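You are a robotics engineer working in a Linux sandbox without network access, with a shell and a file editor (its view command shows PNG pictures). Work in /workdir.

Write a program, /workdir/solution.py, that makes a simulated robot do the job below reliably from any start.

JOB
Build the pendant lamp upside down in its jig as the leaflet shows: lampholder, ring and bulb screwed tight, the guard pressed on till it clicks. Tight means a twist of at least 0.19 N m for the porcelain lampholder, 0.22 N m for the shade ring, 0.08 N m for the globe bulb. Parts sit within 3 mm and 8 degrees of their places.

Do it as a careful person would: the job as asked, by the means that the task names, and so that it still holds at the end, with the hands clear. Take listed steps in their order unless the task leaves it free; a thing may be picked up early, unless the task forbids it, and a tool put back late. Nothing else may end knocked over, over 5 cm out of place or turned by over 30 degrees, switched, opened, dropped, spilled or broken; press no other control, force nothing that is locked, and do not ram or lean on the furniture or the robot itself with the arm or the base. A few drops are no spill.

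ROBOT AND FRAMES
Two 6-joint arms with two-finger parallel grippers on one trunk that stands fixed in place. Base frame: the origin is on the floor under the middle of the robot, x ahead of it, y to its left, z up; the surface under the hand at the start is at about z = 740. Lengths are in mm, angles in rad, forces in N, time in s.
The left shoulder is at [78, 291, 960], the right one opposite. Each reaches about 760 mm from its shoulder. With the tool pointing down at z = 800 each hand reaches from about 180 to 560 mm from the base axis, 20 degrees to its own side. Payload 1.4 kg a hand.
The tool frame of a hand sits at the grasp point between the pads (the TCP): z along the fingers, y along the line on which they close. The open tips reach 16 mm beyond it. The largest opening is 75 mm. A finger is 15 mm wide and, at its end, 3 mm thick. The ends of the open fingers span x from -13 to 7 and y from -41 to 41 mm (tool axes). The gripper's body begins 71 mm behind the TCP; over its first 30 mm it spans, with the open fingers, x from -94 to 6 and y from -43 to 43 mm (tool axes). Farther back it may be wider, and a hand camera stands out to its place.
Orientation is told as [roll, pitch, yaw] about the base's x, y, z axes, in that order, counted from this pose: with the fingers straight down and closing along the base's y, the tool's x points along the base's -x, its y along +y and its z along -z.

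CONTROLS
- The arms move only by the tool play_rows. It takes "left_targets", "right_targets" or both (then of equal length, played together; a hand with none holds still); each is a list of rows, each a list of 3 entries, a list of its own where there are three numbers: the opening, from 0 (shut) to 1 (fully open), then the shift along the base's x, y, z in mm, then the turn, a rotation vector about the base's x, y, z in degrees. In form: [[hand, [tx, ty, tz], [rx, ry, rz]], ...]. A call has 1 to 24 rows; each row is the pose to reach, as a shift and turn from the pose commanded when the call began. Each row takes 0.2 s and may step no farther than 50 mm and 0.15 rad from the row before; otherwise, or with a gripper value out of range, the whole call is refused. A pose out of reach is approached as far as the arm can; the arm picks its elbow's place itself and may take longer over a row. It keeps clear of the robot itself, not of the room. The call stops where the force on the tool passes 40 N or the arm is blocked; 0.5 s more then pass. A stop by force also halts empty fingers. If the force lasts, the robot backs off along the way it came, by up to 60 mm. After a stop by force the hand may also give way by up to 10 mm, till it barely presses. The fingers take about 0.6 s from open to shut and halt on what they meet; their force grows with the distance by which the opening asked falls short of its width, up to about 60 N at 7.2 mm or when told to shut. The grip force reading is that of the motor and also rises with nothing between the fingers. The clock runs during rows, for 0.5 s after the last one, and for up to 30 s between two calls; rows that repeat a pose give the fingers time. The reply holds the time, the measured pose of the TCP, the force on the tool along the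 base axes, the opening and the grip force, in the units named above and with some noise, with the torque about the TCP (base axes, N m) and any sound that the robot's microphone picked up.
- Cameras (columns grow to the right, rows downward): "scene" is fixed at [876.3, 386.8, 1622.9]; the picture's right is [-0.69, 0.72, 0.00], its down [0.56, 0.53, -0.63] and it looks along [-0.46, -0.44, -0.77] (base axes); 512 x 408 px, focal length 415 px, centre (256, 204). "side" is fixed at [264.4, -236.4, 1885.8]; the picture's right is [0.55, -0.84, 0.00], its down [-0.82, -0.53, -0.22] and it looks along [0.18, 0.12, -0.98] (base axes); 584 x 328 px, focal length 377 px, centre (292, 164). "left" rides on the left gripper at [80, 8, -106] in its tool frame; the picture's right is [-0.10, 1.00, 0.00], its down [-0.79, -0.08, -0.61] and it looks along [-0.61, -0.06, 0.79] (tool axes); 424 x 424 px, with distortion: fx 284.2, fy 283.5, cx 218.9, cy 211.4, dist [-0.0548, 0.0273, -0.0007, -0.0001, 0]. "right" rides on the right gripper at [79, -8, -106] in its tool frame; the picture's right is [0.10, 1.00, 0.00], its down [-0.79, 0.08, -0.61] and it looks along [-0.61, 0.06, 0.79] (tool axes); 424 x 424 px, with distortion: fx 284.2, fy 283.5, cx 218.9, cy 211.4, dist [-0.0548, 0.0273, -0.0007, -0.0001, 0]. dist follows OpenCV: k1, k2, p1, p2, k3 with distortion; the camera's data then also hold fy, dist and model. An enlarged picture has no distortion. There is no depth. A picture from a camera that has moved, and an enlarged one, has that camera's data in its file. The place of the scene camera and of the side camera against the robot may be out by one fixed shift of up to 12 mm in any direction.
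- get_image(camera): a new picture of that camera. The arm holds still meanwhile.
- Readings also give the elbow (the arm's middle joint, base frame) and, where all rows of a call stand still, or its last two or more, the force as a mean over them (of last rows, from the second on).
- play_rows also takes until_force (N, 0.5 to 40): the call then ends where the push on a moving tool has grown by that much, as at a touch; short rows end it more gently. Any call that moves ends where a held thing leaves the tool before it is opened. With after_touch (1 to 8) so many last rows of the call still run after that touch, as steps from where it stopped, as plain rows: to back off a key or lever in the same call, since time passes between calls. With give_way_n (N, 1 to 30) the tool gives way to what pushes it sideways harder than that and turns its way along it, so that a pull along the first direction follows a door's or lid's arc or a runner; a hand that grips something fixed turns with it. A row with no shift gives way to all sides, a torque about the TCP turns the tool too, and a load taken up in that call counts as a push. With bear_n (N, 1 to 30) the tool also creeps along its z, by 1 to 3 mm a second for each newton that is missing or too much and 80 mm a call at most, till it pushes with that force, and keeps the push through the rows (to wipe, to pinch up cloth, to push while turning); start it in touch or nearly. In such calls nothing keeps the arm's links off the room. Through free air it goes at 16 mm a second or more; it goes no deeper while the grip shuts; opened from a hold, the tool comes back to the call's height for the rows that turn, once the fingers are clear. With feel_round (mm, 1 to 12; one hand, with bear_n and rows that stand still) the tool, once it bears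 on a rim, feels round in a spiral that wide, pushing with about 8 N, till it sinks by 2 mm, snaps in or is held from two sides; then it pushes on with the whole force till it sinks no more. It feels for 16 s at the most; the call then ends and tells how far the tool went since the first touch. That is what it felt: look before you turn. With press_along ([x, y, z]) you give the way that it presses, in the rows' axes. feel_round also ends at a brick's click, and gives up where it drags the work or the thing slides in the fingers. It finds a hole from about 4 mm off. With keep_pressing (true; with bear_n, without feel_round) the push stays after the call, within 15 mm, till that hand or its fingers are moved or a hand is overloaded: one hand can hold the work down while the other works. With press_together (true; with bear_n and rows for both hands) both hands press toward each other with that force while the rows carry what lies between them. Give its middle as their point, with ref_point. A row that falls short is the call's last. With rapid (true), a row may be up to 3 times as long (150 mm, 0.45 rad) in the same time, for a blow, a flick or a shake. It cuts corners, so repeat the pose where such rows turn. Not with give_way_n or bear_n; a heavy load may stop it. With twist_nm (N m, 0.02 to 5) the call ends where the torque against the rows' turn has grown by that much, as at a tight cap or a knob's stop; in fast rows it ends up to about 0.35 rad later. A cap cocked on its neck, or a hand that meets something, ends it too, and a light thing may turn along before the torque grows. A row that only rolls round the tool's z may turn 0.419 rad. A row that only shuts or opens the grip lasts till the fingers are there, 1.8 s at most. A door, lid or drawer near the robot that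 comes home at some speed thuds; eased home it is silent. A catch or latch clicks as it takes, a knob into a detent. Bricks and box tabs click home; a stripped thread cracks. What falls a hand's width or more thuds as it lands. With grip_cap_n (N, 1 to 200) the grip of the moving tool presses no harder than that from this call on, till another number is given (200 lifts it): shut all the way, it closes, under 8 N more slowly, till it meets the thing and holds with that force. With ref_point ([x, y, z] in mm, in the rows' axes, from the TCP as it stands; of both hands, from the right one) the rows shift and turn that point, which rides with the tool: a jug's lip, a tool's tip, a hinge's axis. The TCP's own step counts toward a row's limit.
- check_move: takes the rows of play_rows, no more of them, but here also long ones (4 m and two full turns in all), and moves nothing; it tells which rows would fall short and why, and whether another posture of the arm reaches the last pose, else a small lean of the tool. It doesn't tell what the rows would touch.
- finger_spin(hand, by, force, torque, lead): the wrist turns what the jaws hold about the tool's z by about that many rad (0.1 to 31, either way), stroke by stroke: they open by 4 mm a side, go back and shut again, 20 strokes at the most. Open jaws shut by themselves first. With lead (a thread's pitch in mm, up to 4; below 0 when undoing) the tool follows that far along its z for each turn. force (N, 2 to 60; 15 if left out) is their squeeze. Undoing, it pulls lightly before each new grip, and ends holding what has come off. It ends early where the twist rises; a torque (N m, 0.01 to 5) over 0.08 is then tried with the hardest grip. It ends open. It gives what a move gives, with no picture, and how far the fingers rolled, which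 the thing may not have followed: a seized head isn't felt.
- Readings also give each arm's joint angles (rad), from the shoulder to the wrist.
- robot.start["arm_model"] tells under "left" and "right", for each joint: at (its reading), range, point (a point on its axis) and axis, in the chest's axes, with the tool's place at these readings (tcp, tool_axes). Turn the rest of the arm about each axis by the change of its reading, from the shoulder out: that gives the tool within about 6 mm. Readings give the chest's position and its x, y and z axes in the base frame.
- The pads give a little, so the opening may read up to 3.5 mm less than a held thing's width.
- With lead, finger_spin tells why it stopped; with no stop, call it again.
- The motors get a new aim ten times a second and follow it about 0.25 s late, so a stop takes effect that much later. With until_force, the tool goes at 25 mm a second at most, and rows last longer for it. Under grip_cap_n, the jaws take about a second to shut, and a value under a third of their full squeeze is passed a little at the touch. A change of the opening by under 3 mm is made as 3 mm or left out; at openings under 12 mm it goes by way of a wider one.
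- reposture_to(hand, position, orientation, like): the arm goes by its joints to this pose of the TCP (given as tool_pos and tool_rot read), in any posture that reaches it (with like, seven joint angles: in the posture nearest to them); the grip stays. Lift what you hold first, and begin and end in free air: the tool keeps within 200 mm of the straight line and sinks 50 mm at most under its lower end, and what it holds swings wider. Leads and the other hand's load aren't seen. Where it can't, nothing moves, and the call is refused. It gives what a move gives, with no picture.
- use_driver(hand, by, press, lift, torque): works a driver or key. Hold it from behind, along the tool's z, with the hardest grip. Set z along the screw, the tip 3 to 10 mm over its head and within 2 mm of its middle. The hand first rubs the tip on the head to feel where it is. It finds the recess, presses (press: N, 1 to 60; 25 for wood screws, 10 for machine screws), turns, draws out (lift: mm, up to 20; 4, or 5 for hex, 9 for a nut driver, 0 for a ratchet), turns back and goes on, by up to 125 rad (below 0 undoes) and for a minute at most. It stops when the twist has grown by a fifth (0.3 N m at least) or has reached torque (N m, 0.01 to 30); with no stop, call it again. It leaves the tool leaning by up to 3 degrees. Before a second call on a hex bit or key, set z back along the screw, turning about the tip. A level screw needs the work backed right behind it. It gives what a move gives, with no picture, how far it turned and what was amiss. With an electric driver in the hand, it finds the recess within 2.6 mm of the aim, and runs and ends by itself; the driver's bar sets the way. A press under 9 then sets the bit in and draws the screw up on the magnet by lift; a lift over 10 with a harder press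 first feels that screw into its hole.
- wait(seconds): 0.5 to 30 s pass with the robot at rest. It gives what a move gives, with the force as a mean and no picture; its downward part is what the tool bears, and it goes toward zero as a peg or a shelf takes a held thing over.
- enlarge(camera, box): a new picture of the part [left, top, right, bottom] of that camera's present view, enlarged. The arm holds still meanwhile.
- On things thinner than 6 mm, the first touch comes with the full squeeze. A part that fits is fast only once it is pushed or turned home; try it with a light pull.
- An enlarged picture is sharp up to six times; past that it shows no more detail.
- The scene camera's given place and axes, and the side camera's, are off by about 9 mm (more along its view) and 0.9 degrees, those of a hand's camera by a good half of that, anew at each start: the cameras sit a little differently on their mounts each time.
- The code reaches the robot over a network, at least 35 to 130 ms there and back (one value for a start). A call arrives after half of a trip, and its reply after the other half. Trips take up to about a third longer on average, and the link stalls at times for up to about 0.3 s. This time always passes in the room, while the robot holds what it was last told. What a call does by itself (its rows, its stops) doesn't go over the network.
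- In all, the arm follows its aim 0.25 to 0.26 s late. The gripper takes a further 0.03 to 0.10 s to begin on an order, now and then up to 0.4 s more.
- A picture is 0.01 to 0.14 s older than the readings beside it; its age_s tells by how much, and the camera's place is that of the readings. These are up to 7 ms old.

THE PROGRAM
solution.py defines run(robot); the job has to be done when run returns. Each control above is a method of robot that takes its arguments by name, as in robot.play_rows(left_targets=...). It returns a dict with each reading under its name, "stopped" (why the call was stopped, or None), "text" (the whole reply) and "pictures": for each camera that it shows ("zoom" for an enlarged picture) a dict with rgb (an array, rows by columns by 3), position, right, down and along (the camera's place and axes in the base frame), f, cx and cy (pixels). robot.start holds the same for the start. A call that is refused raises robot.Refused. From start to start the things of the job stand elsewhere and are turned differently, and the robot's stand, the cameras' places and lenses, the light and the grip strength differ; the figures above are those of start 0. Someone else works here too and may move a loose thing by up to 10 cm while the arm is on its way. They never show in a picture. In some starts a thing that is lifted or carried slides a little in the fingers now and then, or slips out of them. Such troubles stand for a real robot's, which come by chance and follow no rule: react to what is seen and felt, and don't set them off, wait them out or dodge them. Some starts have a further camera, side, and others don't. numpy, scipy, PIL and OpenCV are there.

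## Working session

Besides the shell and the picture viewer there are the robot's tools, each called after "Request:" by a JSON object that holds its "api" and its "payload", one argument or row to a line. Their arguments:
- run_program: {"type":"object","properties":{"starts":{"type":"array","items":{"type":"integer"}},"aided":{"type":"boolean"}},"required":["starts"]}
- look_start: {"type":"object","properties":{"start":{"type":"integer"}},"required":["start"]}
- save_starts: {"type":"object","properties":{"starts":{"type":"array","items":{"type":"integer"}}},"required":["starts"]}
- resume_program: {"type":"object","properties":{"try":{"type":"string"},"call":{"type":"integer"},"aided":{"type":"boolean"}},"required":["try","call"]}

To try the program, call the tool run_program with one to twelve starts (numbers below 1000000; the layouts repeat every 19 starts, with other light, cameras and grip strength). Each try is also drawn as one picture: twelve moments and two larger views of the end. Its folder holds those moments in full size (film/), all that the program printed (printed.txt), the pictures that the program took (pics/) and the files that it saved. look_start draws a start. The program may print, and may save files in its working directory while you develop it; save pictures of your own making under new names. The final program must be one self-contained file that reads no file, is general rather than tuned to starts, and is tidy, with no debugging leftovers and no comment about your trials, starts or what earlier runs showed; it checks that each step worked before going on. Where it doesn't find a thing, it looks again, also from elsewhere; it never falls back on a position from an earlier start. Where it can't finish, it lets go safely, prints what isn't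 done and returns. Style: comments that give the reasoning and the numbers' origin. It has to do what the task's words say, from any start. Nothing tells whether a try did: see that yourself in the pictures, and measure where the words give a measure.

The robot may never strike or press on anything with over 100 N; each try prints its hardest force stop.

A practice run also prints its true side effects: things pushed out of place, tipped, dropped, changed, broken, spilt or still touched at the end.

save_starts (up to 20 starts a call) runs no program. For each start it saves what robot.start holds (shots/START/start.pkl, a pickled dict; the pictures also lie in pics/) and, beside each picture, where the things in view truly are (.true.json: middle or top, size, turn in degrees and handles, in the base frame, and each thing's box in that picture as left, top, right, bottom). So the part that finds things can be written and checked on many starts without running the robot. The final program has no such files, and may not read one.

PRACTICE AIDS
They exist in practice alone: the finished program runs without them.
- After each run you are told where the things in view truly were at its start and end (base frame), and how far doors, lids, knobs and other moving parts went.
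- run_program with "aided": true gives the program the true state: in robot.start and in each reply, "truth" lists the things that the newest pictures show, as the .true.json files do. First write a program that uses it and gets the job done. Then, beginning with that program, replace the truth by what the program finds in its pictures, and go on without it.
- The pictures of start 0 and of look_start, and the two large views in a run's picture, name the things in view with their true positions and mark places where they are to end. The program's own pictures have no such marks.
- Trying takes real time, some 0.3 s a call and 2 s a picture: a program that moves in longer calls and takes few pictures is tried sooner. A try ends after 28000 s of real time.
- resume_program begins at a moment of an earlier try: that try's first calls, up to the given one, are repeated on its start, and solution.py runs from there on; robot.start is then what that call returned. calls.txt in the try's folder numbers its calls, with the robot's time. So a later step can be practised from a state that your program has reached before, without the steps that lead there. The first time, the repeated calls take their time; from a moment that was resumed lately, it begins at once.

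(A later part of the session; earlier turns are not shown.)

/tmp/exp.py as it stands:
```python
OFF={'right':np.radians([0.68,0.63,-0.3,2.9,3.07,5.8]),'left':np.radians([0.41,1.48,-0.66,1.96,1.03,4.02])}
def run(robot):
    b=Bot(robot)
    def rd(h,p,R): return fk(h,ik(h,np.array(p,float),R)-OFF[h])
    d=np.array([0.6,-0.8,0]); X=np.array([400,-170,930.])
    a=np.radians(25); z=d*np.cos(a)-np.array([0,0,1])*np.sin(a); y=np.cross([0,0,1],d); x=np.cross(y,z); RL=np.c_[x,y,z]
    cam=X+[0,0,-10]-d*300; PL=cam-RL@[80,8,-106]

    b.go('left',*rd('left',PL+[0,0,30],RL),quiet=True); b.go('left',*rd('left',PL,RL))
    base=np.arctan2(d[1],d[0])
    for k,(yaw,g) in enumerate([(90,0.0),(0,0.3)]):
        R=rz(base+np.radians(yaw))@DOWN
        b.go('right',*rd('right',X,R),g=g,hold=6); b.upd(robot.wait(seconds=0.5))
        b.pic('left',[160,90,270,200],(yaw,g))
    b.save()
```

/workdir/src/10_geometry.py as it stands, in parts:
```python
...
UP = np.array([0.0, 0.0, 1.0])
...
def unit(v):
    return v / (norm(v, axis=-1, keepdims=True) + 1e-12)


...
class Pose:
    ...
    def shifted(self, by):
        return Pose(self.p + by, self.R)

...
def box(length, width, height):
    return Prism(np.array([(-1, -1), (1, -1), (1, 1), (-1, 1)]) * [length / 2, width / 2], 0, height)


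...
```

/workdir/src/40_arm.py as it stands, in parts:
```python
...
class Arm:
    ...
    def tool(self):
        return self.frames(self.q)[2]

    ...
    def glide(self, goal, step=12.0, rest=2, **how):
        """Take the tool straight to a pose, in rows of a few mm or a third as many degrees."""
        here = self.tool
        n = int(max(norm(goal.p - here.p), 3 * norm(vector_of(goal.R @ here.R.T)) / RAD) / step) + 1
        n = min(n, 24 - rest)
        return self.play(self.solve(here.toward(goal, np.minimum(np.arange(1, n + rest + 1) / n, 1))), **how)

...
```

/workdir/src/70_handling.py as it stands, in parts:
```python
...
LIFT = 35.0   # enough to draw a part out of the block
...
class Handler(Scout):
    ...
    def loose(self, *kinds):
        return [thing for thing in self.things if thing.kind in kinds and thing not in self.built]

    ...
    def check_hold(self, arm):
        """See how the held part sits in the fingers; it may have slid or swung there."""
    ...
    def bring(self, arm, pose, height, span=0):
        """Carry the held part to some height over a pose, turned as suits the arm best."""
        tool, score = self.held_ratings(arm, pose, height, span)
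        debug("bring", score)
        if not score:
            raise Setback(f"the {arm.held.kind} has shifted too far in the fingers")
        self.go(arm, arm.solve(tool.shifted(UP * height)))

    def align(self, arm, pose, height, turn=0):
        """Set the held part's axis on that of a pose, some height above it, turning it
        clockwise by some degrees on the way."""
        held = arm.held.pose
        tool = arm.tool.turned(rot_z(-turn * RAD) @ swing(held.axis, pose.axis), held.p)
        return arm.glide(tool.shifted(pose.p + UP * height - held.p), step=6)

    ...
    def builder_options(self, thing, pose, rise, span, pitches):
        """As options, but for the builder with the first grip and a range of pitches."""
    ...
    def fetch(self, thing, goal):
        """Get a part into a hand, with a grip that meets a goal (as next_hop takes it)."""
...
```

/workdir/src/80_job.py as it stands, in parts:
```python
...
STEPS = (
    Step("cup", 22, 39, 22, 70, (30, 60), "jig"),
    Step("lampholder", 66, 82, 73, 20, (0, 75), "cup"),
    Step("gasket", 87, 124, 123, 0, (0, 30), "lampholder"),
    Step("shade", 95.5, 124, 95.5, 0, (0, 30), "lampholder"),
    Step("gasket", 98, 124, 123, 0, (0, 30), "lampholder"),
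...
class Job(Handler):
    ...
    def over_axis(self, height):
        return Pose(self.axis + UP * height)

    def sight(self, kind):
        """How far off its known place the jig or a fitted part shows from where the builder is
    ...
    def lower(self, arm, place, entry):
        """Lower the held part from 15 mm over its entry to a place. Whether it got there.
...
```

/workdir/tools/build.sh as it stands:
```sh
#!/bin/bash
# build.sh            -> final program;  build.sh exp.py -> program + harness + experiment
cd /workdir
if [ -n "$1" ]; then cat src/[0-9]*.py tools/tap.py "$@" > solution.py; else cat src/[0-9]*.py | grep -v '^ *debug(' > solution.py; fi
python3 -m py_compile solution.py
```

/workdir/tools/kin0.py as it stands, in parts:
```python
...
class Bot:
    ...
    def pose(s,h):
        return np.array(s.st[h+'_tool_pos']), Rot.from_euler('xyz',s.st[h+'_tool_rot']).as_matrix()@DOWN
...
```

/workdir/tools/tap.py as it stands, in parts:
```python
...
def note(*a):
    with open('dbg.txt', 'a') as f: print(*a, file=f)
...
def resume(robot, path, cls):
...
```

```bash
cd /workdir; cat > exp/aims.py <<'E'
@guarded
def run(robot, box):
    job, tap = resume(robot, open('/workdir/exp/path.txt').read().strip(), Job); box.append(tap)
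    np.set_printoptions(precision=1); self = job; step = STEPS[1]; thing = job.loose('lampholder')[0]
    arm, place, entry = self.builder, self.over_axis(step.release), step.entry - step.release
    approach = place.shifted(2 * UP), entry + LIFT, step.turn
    self.fetch(thing, self.builder_options(thing, *approach, step.pitches)[0])
    out = unit((place.p - arm.base) * [1, 1, 0]); side = np.cross(UP, out)
    for s in (0, 1.2, -1.2):
        res = []
        for r in (-3, -2.2, -1.4, -0.7, 0, 0.8, 1.6):
            self.bring(arm, *approach); self.check_hold(arm)
            self.align(arm, place, entry + 24)
            aimed = place.shifted(self.sight(step.guide) + r * out + s * side)
            self.align(arm, aimed, entry + 15); self.check_hold(arm)
            res.append(f"{r}:{'IN' if self.lower(arm, aimed, entry) else '--'}")
            if res[-1].endswith('IN'): self.align(arm, aimed, 6, turn=-10)
            arm.glide(arm.tool.shifted(UP * (place.p[2] + entry + LIFT - thing.pose.p[2])), step=8)
        note('AIM side', s, *res)
E
tools/build.sh exp/aims.py; grep -h "CHECKPOINT 1_built" runs/042_start66/dbg.txt
```

```text
CHECKPOINT 1_built after call 143
```

Request:
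{"api": "resume_program", "payload": {
  "try": "046_start76",
  "call": 143
}}

```text
start 76: the program ran to its end; ended at 687 s after 250 calls; force stops 0; side effects: lamp holder is still touched; picture: runs/051_start76/film.png
truly, at the start (base frame, mm): socket cup middle [639.0, -93.0, 770.0], turned 78.0 degrees; shade gasket middle [409.0, -232.0, 744.0], turned 119.0 degrees; dome shade middle [618.0, 181.0, 777.0], turned 174.0 degrees; shade gasket middle [363.0, -524.0, 744.0], turned -69.0 degrees; porcelain lampholder middle [445.0, 287.0, 769.0], turned 33.0 degrees; shade ring middle [354.0, -641.0, 747.0], turned -98.0 degrees; globe bulb middle [464.0, -32.0, 759.0], turned 37.0 degrees; wire guard middle [533.0, -555.0, 771.0], turned -175.0 degrees; parts block middle [355.0, 30.0, 755.0], turned -90.0 degrees
truly, at the end (base frame, mm): socket cup middle [510.0, -220.0, 792.0], turned 31.0 degrees; shade gasket middle [409.0, -232.0, 744.0], turned 119.0 degrees; dome shade middle [618.0, 181.0, 777.0], turned 174.0 degrees; shade gasket middle [363.0, -524.0, 744.0], turned -69.0 degrees; porcelain lampholder middle [512.0, -225.0, 877.0], turned -67.0 degrees; shade ring middle [354.0, -641.0, 747.0], turned -98.0 degrees; globe bulb middle [464.0, -32.0, 759.0], turned 37.0 degrees; wire guard middle [533.0, -555.0, 771.0], turned -175.0 degrees; parts block middle [355.0, 30.0, 755.0], turned -90.0 degrees; lamp leaflet middle [831.0, -208.0, 873.0], turned -94.0 degrees; oak floor sample middle [350.0, 820.0, 748.0], turned -98.0 degrees
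```

```bash
cd /workdir; grep -h "^AIM\|^hop\|Setback\|Error\|BadHold" runs/051*/dbg.txt | cut -c1-120; echo /workdir/runs/042_start66/state_1_built.pkl > exp/path.txt
```

```text
hop lampholder right 0 60 pick 0.53 cost 1.41 None
AIM side 0 -3:-- -2.2:IN -1.4:-- -0.7:IN 0:-- 0.8:-- 1.6:--
AIM side 1.2 -3:IN -2.2:IN -1.4:IN -0.7:-- 0:-- 0.8:-- 1.6:--
AIM side -1.2 -3:IN -2.2:-- -1.4:-- -0.7:-- 0:-- 0.8:-- 1.6:--
```

```bash
cd /workdir && wc -l src/*.py && cat tools/build.sh && cat tools/sum.sh
```

```text
   27 src/00_head.py
  250 src/10_geometry.py
  103 src/20_parts.py
  221 src/30_vision.py
  194 src/40_arm.py
  138 src/50_bench.py
  321 src/60_finding.py
  340 src/70_handling.py
  325 src/80_job.py
 1919 total
#!/bin/bash
# build.sh            -> final program;  build.sh exp.py -> program + harness + experiment
cd /workdir
if [ -n "$1" ]; then cat src/[0-9]*.py tools/tap.py "$@" > solution.py; else cat src/[0-9]*.py | grep -v '^ *debug(' > solution.py; fi
python3 -m py_compile solution.py
#!/bin/bash
# short digest of runs: sum.sh 032
cd /workdir; for r in $(ls -d runs/$1* | sort -V); do echo "== $r: $(grep -c SEATED $r/dbg.txt) seated; hops $(grep -c '^hop' $r/dbg.txt)"; grep -h 'SETBACK\|Traceback\|Error\|^   !' $r/dbg.txt | grep -v 'torque grew.*heard: None\|stopped: None | heard: snap' | cut -c1-${2:-170} | uniq -c | head -${3:-12}; done
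```

```bash
cd /workdir && cat src/00_head.py src/20_parts.py src/70_handling.py
```

```text
"""Build the pendant lamp upside down in its jig.

The readings miss the true pose of a hand by millimetres and degrees, which is more than the
parts' fits allow. So the hand cameras first look the table over, and from many views of the
jig and the parts block each arm learns how its readings err. All things are located by
fitting their known outlines to pictures. The arm nearer the jig builds the lamp; the other
one brings what lies out of its reach. Each part is looked at before it is gripped, in the
fingers and on the lamp. One that has slipped or been moved is sought and taken again.

Lengths are in mm, forces in N and twists in N m. Joint angles are in rad; the leans, pitches
and turns of parts and fingers are in degrees.
"""
from collections import namedtuple
from contextlib import suppress
from functools import cache, cached_property, partial
from itertools import islice, product

import cv2
import numpy as np
from numpy.linalg import norm
from scipy import ndimage
from scipy.interpolate import PchipInterpolator
from scipy.optimize import least_squares
from scipy.sparse.csgraph import dijkstra
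from scipy.spatial.transform import Rotation

RAD = np.pi / 180

# ---------------------------------------------------------------------------
# The things. Their sizes were measured in close pictures; z runs from the end that
# is lowest in the finished lamp.
# ---------------------------------------------------------------------------

def smooth(radii, heights, n):
    z = np.linspace(heights[0], heights[-1], n)
    return list(zip(PchipInterpolator(heights, radii)(z), z))


BOWL = smooth([46, 66.8, 76.1, 87.5, 95.3, 99.7, 100], [0, 8, 18, 30, 45, 60, 75], 16)
GLOBE = [(23.2 * np.cos(a), 63.3 + 22.7 * np.sin(a)) for a in np.linspace(0.1, np.pi / 2, 12)]
HOOP = Turned([(103, 0), (105.5, 0), (105.5, 10.8, 1), (95.2, 10.8, 1), (95.2, 8.2), (103, 8.2)])
HUB = Turned([(0, 41), (12.6, 41), (12.6, 61.5), (11, 63, 1), (0, 63)])
CUP_PROFILE = [(22.7, 20), (27, 24, 1), (27, 60, 1), (19, 60, 1), (17.4, 57.5), (17.4, 38), (0, 38)]
CUP_BODY = Turned([(0, 20)] + CUP_PROFILE)
NIPPLE = Prism(circle(12.3, 0, 6), 3, 20)  # the cup's hexagon, which is elsewhere taken as round
BOSS = Turned([(0, 17), (38, 17, 1), (38, 41, 1), (0, 41)])  # it holds the jig's socket
SCREW_HEADS = [circle(4.1, 17.5, 12) + [x, y, 0] for x in (-56, 56) for y in (-66, 66)]

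SHAPES = {
    "jig": Group([box(140, 160, 17), BOSS], [circle(13.2, BOSS.height, 6)] + SCREW_HEADS),
    "block": Group([box(190, 72, 30)], [circle(14.1, 30, 30) + [x, 0, 0] for x in (-50, 50)]),
    "cup": Turned([(0, 0), (9.5, 0), (12.1, 2.6), (12.1, 20)] + CUP_PROFILE),
    "lampholder": Turned([(0, 0), (14.9, 0), (16.9, 2), (16.9, 16), (27, 16), (27, 21.1, 1), (19.9, 21.1),
                          (19.9, 55), (18.5, 58.1), (14.9, 58.1), (13.2, 56.1), (13.2, 36), (0, 36)]),
    "gasket": Turned([(21.1, 0), (28, 0), (28, 7, 1), (21.1, 7), (20.6, 6.5, 1), (20.6, 0.5)]),
    "shade": Turned([(21.1, 0)] + BOWL[:-1] + [(100, 75, 1)] + [(r - 1.5, z) for r, z in BOWL[:0:-1]]
                    + [(45.2, 2, 1), (21.1, 2, 1)]),
    "ring": Turned([(21.9, 0), (28, 0), (28, 15.1, 1), (21.9, 15.1), (20.75, 14), (20.75, 1.1)]),
    "bulb": Turned([(0, -1.5), (6, -1.5), (11.5, 1.9), (12.9, 5.2), (12.9, 23.3, 1)]
                   + smooth([13.9, 14.3, 16.7, 20.05, 22.5, 23.2], [23.7, 30, 38, 46, 54, 63.3], 15) + GLOBE),
    "guard": Group([HOOP, HUB]),
}
# What a hand has to keep clear of, where that is more than shows: the guard's six wires
# are taken as a closed shell.
BULK = {**SHAPES, "guard": Group([HOOP, HUB, Turned([(12, 41), (60, 34), (88, 20), (98, 5), (103, 10), (92, 27),
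                                                     (64, 40), (12, 46)])])}

# The leans (of a thing's z from upright) at which its shape lets it come to rest.
LEANS = {"cup": (0, 90, 56, 180), "lampholder": (0, 102, 55, 180), "bulb": (80,)}

# Colours as bounds on log(red / green), log(blue / green) and log brightness, each less
# that of the wood, which takes out the light and the camera's cast.
COLOURS = {
    "white": ((-0.27, 0.13, -0.45), (0.0, 0.42, 2)),
    "black": ((-0.5, 0.10, -5), (0.03, 0.9, -0.6)),
    "red": ((0.35, -0.5, -1.8), (3, 0.25, 0.4)),
    "brass": ((-0.2, -3, -0.9), (0.25, -0.13, 2)),
    "brown": ((0.05, -0.14, -1.4), (0.3, 0.14, -0.4)),
    "hollow": ((0.02, -0.5, -2.8), (0.35, -0.02, -0.65)),
}

# How a thing shows from above: in its colour all round a circle of one radius at some
# height, and not so on circles of other radii.
Patch = namedtuple("Patch", "colour height radius clear")
PATCHES = {
    "jig": Patch("brown", 17, 60, (24, 125)),
    "block": Patch("hollow", 30, 7, (24,)),
    "cup": Patch("black", 38, 15, (52,)),
    "lampholder": Patch("white", 28, 18, (46,)),
    "gasket": Patch("red", 5, 24.5, (10, 38)),
    "shade": Patch("white", 75, 70, (118,)),
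    "ring": Patch("brass", 10, 24.5, (8, 42)),
    "bulb": Patch("white", 30, 11, (44,)),
    "guard": Patch("brass", 8, 100, (82, 118)),
}


class Thing:
    def __init__(self, kind, pose, shape=None):
        self.kind, self.pose = kind, pose
        self.shape, self.bulk = shape or SHAPES[kind], shape or BULK[kind]

    @property
    def middle(self):
        return self.pose.out(UP * self.shape.height / 2)

    @property
    def size(self):
        """The radius of a ball about its middle that holds it."""
        return np.hypot(self.shape.radius, self.shape.height / 2)


def resting(kind, spot, lean=0, heading=0):
    """The pose of a part that rests with its middle over a spot on the ground."""
    R = rot_z(heading * RAD) @ rot_y(lean * RAD)
    foot = spot - R[:, 2] * SHAPES[kind].height / 2
    return Pose([foot[0], foot[1], spot[2] - np.min(SHAPES[kind].skin @ R[2])], R)


def settled(kind, pose):
    """A measured pose, set right if it is close to one in which the part rests on the table."""
    height = SHAPES[kind].height
    if kind in ("gasket", "ring") and pose.axis[2] < 0:  # these are alike from both sides
        pose = pose * Pose(UP * height, DOWN)
    x, y, _ = pose.axis
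    for lean in LEANS.get(kind, (0,)):
        rest = resting(kind, np.r_[pose.out(UP * height / 2)[:2], TABLE], lean, np.degrees(np.arctan2(y, x)))
        if angle_between(rest.axis, pose.axis) < 4 and norm(rest.p - pose.p) < 5:
            return rest
    return pose

# ---------------------------------------------------------------------------
# Handling: which hand takes a part how, and by way of where
# ---------------------------------------------------------------------------

# A part is taken at a height along its axis, across its middle or by its wall at some
# radius, with a point (tool x, z) of the pads; a second point, nearer the tips, is for
# cramped places. The fingers may be pitched from its axis, which gives reach. The pitches
# are listed with the handiest first; the large ones are for a part that lies. A part's
# first grip is the one to fit it with. The second takes its thin end, to move it at all.
# The soft gasket and the glass are gripped lightly; the wide parts hard, lest they tip.
Grip = namedtuple("Grip", "height radius pads width force pitches")
ASLANT = (90, 115, 135, -90, -115, -135)
GRIPS = {
    "cup": (Grip(42, 0, ((-1, 2), (0, 10)), 54, 45, (30, 40, 20, 50, 10, 60, 75, -15, -35, -60, *ASLANT)),
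            Grip(8, 0, ((1, 9),), 23, 45, ASLANT)),
    "lampholder": (Grip(42, 0, ((0, 4), (0, 12)), 40, 30, (20, 30, 10, 40, 50, 60, 68, 75, -15, -35, -60, *ASLANT)),
                   Grip(5, 0, ((1, 10),), 34, 40, ASLANT)),
    "gasket": (Grip(4, 24.4, ((3, 13), (-2, 13)), 7, 10, (10, 0, 18, 30, 40, 50, -15, -28, -40)),),
    "shade": (Grip(66, 99, ((-1, 4),), 4, 60, (20, 10, 30, 0, 40, 48, 56)),),
    "ring": (Grip(9, 0, ((2, 11),), 55, 30, (10, 15, 0, 20, 30, 40, 50, -20, -45, 70, 90)),
             Grip(9, 24.4, ((2, 11),), 7, 30, (0, 20, 40, -20, -40))),
    "bulb": (Grip(63, 0, ((-1, 4), (0, 11)), 47, 15, (25, 35, 15, 45, 55, 70, -30, -55, -75, *ASLANT)),
             Grip(12, 0, ((1, 10),), 26, 25, (60, -60, *ASLANT))),
    "guard": (Grip(56, 0, ((1, 9),), 25, 60, (30, 20, 40, 10, 0, 50, 60)),),
}
TURNS = np.arange(0, 360, 10)
HOVER = 70.0  # from this far off the camera sees a part whole, between the open fingers
LIFT = 35.0   # enough to draw a part out of the block
PLAY = 16.0   # how much wider than a part the fingers open

# Every way of holding a kind of part, as columns: the grip, the pitch, how handy it is
# (up to 1), the point that is gripped and the tool's pose, both in the part's frame.
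Styles = namedtuple("Styles", "grip pitch ease point tool")
Hop = namedtuple("Hop", "arm style tool place")


@cache
def styles(kind):
    rows = []
    for g, grip in enumerate(GRIPS[kind]):
        for (k, (x, z)), (n, pitch) in product(enumerate(grip.pads), enumerate(grip.pitches)):
            for side in sorted({-grip.radius, grip.radius}):
                tool = Pose([0, side, grip.height], rot_y(-pitch * RAD) @ DOWN)
                rows.append((grip, pitch, 0.4 ** g * 0.8 ** k * 0.96 ** n, tool.p, tool.out([-x, 0, -z]), tool.R))
    grips, *columns = zip(*rows)
    pitch, ease, point, p, R = map(np.array, columns)
    return Styles(grips, pitch, ease, point, Pose(p, R))


def backed_off(tool, by):
    """Fingers come and go half way between straight up and along themselves."""
    return tool.shifted(unit(UP - tool.axis) * by)


def cost_of(scores):
    """What a move costs: 1 at best, and as much as two moves at a score of an eighth."""
    return np.where(scores > 0, 1 - np.log2(np.maximum(scores, 1e-9)) / 3, np.inf)


def turns_of(pose, every=False):
    """The turns of a part about its axis that may serve: any if it stands; if it lies, first
    of all those that leave its y about level, as the fingers close along that."""
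    x, y, z = pose.axis
    level = Pose(pose.p, rot_z(np.arctan2(y, x)) @ rot_y(np.arccos(np.clip(z, -1, 1))))
    return level.spun(TURNS if every or abs(z) > 0.9 else [0, -20, 20, 180, 160, 200])


class Handler(Scout):
    def __init__(self, robot):
        super().__init__(robot)
        self.built = []      # the parts that are in place
        self.in_work = None  # the part that has to be found again after a setback
        self.shunned = {}    # for each kind of part, the extra cost of the grips tried so far

    def loose(self, *kinds):
        return [thing for thing in self.things if thing.kind in kinds and thing not in self.built]

    def rate(self, arm, tools, opening, rise=LIFT):
        """How well (up to 1; 0 is not at all) the open hand gets to each tool pose, and has
        the reach to lift a part from it. It is best with the jaws level."""
        way = [tools, backed_off(tools, 20), backed_off(tools, HOVER), tools.shifted(UP * rise)]
        q = np.array([arm.solve(tool) for tool in way])
        score = np.minimum(arm.leeway(q).min(0) - 0.03, 0.3) / 0.3
        for step, margin in enumerate((0, 1, 8)):
            ok = score > 0
            gap = self.clearance(arm, q[step, ok], np.broadcast_to(opening, ok.shape)[ok], floor_weight=5)
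            score[ok] = np.minimum(score[ok], (gap - margin) / 5)
        return np.maximum(score, 0) * (1 - np.abs(tools.R[..., 2, 1]))

    def ratings(self, arm, thing, turns, holds, opening, rise=LIFT, span=0):
        """The tool poses and their scores, by a thing's turn and by hold (the tool's pose in
        the thing's frame). With a span the hand must also be able to turn the thing
        clockwise by so many degrees."""
        thing.pose, kept = turns[0], thing.pose
        tools = turns[:, None] * holds
        scores = self.rate(arm, tools, opening, rise)
        thing.pose = kept
        return tools, np.min([np.roll(scores, k, 0) for k in range(span // 10 + 1)], 0)

    def options(self, thing, pose, rise=LIFT, span=0, every=False, skew=0):
        """For each arm and style, the score and tool pose of its best turn."""
        style = styles(thing.kind)
        turns, holds = turns_of(pose, every), style.tool.turned(rot_x(skew * RAD), style.point)
        openings = [grip.width + PLAY for grip in style.grip]
        tools, scores = zip(*(self.ratings(arm, thing, turns, holds, openings, rise, span) for arm in self.arms))
        return np.max(scores, 1) * style.ease, tools[0][np.argmax(scores, 1), np.arange(len(style.ease))]

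    def picks(self, thing):
        """The options for picking a part up. As a last resort the jaws come at it skew, which
        gives reach; it swings into line as they shut."""
        scores, tools = self.options(thing, thing.pose, every=True)
        for skew in (-15, 15, -28, 28):
            more, others = self.options(thing, thing.pose, every=True, skew=skew)
            better = more / abs(skew) > scores
            scores[better] = more[better] / abs(skew)
            tools.p[better], tools.R[better] = others.p[better], others.R[better]
        return scores, tools

    def stages(self, thing, avoid=()):
        """Poses in which a part may be put down on the table, clear of all things and 160 mm
        or more from the points to avoid. Those near it or near the jig come up most often."""
        spots = MAP[::5, ::5].reshape(-1, 3)
        in_reach = np.min([arm.range_of(spots) for arm in self.arms], 0) < 680
        spots = spots[in_reach & (self.table.distance(spots) < -10)]
        for point in avoid:
            spots = spots[norm((spots - point)[:, :2], axis=1) > 160 + thing.size / 2]
        leans = [0] * (thing.kind != "bulb")
        in_hand = any(arm.held is thing for arm in self.arms)
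        if thing.kind in LEANS and (thing.pose.axis[2] < 0.95 or in_hand or not leans):
            leans += [next(lean for lean in LEANS[thing.kind] if lean)] * 3
        ranks = self.detour(thing, spots) + self.chance.exponential(600, len(spots))
        if in_hand:
            ranks[np.argsort(norm(spots - thing.middle, axis=1))[:4]] = 0
        poses = (resting(thing.kind, spot, lean, self.chance.uniform(0, 360))
                 for spot in spots[np.argsort(ranks)] for lean in leans)
        poses = (pose for pose in poses if self.gap(pose.out(thing.bulk.skin), [thing]).min() > 12)
        return list(islice(poses, 50 * len(leans)))

    def detour(self, thing, spots):
        return norm(spots - thing.middle, axis=-1) + norm(spots - self.jig.middle, axis=-1)

    def next_hop(self, thing, goal, avoid=()):
        """The first move of the cheapest way for a part to where a goal (scores by arm and
        style) is met, or None. Its place is None for the goal itself; with points to avoid,
        it is always a place on the table."""
        here, tools = self.picks(thing)
        shunned = self.shunned.setdefault(thing.kind, np.zeros(here.shape))
        cost, place = cost_of(here * goal) + shunned + (np.inf if avoid else 0), None
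        poses = self.stages(thing, avoid) if cost.min() > 2.5 and here.any() else []
        if poses:
            scores = np.array([self.options(thing, pose)[0] for pose in poses])
            remaining = cost_of((scores * goal).max((1, 2)))
            between = cost_of(np.array([(scores * own).max((1, 2)) for own in scores]))
            for _ in range(2):
                remaining = np.minimum(remaining, (between + remaining).min(1))
            remaining += self.detour(thing, np.array([pose.p for pose in poses])) / 1000
            costs = cost_of(here * scores) + shunned + remaining[:, None, None]
            best = costs.min((1, 2)).argmin()
            if costs.min() < cost.min():
                cost, place = costs[best], poses[best]
        if np.isinf(cost.min()):
            return None
        a, style = np.unravel_index(cost.argmin(), cost.shape)
        debug("hop", thing.kind, self.arms[a].name, GRIPS[thing.kind].index(styles(thing.kind).grip[style]), styles(thing.kind).pitch[style], f"pick {here[a, style]:.2f} cost {cost.min():.2f}", place and (place.p.round(), place.axis))
        return Hop(self.arms[a], style, tools[a, style], place)

    def refit(self, arm, thing, within=12):
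        """Look at a resting thing from where the arm is, and note its pose. Returns the support."""
        view = arm.look(thing.middle, thing.size + within)
        fit = self.best_fit(view, thing, [thing.pose], within, lean=1.5, depth=1.5, by_colour=False)
        if fit.support > GOOD:
            thing.pose = fit.pose
        return fit.support

    def check_hold(self, arm):
        """See how the held part sits in the fingers; it may have slid or swung there."""
        thing, tool = arm.held, arm.tool
        view = arm.look(thing.middle, thing.size + 8)
        # The bulb's outline tells little of its tilt, so there the last one known counts more.
        fit = self.best_fit(view, thing, [thing.pose], 6, 1.5 if thing.kind == "bulb" else 5, depth=2, by_colour=False)
        if fit.support < GOOD + 0.05:
            wider = arm.look(thing.middle - UP * 10, thing.size + 25)
            poses = thing.pose.tilts((7, 14, 23, 33), tool.p) + [thing.pose.shifted(-UP * z) for z in (9, 18, 27)]
            moved = self.best_fit(wider, thing, poses, 14, 6, depth=5, by_colour=False)
            if moved.support > fit.support + 0.05:
                view, fit = wider, moved
        if fit.support < GOOD - 0.07:
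            raise BadHold(f"the {thing.kind} isn't in the fingers as it should be")
        slid = norm(fit.pose.into(tool.p) - thing.pose.into(tool.p))
        debug("hold", thing.kind, (tool.inv() * fit.pose).out(arm.hold.into(np.zeros(3))), arm.hold.R.T @ (tool.inv() * fit.pose).axis / RAD)
        thing.pose, arm.hold = fit.pose, tool.inv() * fit.pose
        if slid > 12:  # then the pads have little left to hold
            raise BadHold(f"the {thing.kind} has slid {slid:.0f} mm in the fingers")
        return view

    def reach_for(self, arm, thing, tool):
        """Bring the open fingers round a part, with the tool at about this pose."""
        self.go(arm, arm.solve(backed_off(tool, HOVER)))
        # From near, less of the part shows; that look mainly tells that it is still there.
        for heights, least in (((30,), GOOD), ((18, 8, 0), GOOD / 2)):
            middle, axis = thing.middle, thing.pose.axis
            if self.refit(arm, thing) < least:
                raise Setback(f"the {thing.kind} isn't where it was")
            tool = tool.turned(swing(axis, thing.pose.axis), middle).shifted(thing.middle - middle)
            if any(arm.glide(backed_off(tool, height), step=8) for height in heights):
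                raise Setback(f"the fingers met something on their way to the {thing.kind}")

    def grip(self, arm, thing, expected, force):
        """Shut the fingers on a part. The pads give by up to 3.5 mm, and rubber a little more."""
        width = arm.set_jaws(0, force)
        debug("grip", thing.kind, width, arm.reads("finger_force"))
        if not max(expected - 5, 0.3) < width < expected + 4:
            raise Setback(f"the fingers closed to {width:.0f} mm on the {thing.kind}")
        return width

    def make(self, hop, thing):
        """Pick a part up as a hop says, and put it down again if the hop has a place."""
        arm, style, self.in_work = hop.arm, styles(thing.kind), thing
        self.shunned[thing.kind][self.arms.index(arm), hop.style] += 0.4  # should this go wrong, try another way
        grip = style.grip[hop.style]
        arm.opening = grip.width + PLAY
        self.reach_for(arm, thing, hop.tool)
        arm.gripped = self.grip(arm, thing, grip.width, grip.force)
        arm.held, arm.hold = thing, style.tool[hop.style].inv()
        if arm.glide(arm.tool.shifted(UP * LIFT), step=8):
            raise Setback(f"the {thing.kind} can't be lifted")
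        self.check_hold(arm)
        if hop.place:
            self.set_down(arm, hop.place)

    def held_ratings(self, arm, pose, rise=LIFT, span=0):
        """The best tool pose for leaving the held part at a pose, and its score. If the part has
        slid up the fingers they would touch down first, so it may be left a little higher."""
        self.things.remove(arm.held)  # the fingers are on it already
        for extra in (0, 4, 10):
            turns = turns_of(pose.shifted(UP * extra), True)
            tools, scores = self.ratings(arm, arm.held, turns, arm.hold.inv(), arm.gripped + PLAY, rise, span)
            if scores.max() > 0.2:
                break
        self.things.append(arm.held)
        return tools[scores.argmax(), 0], scores.max()

    def bring(self, arm, pose, height, span=0):
        """Carry the held part to some height over a pose, turned as suits the arm best."""
        tool, score = self.held_ratings(arm, pose, height, span)
        debug("bring", score)
        if not score:
            raise Setback(f"the {arm.held.kind} has shifted too far in the fingers")
        self.go(arm, arm.solve(tool.shifted(UP * height)))

    def align(self, arm, pose, height, turn=0):
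        """Set the held part's axis on that of a pose, some height above it, turning it
        clockwise by some degrees on the way."""
        held = arm.held.pose
        tool = arm.tool.turned(rot_z(-turn * RAD) @ swing(held.axis, pose.axis), held.p)
        return arm.glide(tool.shifted(pose.p + UP * height - held.p), step=6)

    def bear(self, arm, force):
        arm.glide(arm.tool, rest=6, bear_n=force, press_along=[0, 0, -1])

    def let_go(self, arm):
        arm.held = None
        arm.set_jaws(arm.reads("width") + PLAY + 2)
        arm.glide(backed_off(arm.tool, HOVER), step=8)

    def set_down(self, arm, pose):
        self.bring(arm, pose, LIFT)
        with suppress(BadHold):  # then the touch will tell where it ends
            self.check_hold(arm)
        self.align(arm, pose, 4)
        self.bear(arm, 3)
        debug("set down", arm.held.pose.p - pose.p, arm.reads("contact_force"))
        self.shunned.pop(arm.held.kind, None)
        self.let_go(arm)

    def builder_options(self, thing, pose, rise, span, pitches):
        """As options, but for the builder with the first grip and a range of pitches."""
        scores, tools = self.options(thing, pose, rise, span)
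        style = styles(thing.kind)
        scores *= [grip is style.grip[0] for grip in style.grip]
        scores *= (pitches[0] <= style.pitch) & (style.pitch <= pitches[1])
        scores[self.arms.index(self.helper)] = 0
        return scores, tools

    def put_aside(self, thing, avoid):
        hop = self.next_hop(thing, 1, avoid)
        if hop:
            self.make(hop, thing)
        return hop

    def clear_way(self, thing, goal):
        """Put aside the nearest loose part without which a part could be fetched."""
        for other in sorted(self.loose(*GRIPS), key=lambda t: norm(t.middle - thing.middle))[1:]:
            self.things.remove(other)
            hop = self.next_hop(thing, goal)
            self.things.append(other)
            if hop and self.put_aside(other, [thing.middle, (hop.place or self.jig.pose).p]):
                return
        raise Setback(f"no hand can take the {thing.kind} where it has to go")

    def fetch(self, thing, goal):
        """Get a part into a hand, with a grip that meets a goal (as next_hop takes it)."""
        for _ in range(6):
            hop = self.next_hop(thing, goal)
            if hop is None:
                self.clear_way(thing, goal)
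                continue
            self.make(hop, thing)
            if hop.place is None:
                return
        raise Setback(f"the {thing.kind} gets no nearer")

    def put_down(self, arm):
        """Put the held part down close by, as its hold may be failing; upright if possible."""
        thing = arm.held
        try:
            if self.clearance(arm, arm.q, floor_weight=5) < 10:
                arm.glide(arm.tool.shifted(UP * LIFT), step=8)
            places = self.stages(thing)
            if not places:
                raise Setback("there is no room on the table")
            costs = [cost_of(self.held_ratings(arm, place)[1]) + norm(place.p - thing.middle) / 400 - place.axis[2] / 2
                     for place in places]
            self.set_down(arm, places[np.argmin(costs)])
        except Setback:
            if arm.held:  # then at least it shouldn't fall
                height = thing.pose.out(thing.bulk.skin)[:, 2].min() - TABLE
                arm.glide(arm.tool.shifted(-UP * height), until_force=10)

    def clear_hands(self):
        """After a setback: put down what is held, and get the fingers off the work."""
        for arm in self.arms:
            with suppress(Setback):
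                if arm.held:
                    self.put_down(arm)
            if not arm.opening:
                self.let_go(arm)
            elif self.clearance(arm, arm.q) < 10:
                arm.glide(backed_off(arm.tool, HOVER / 2), step=8)
```

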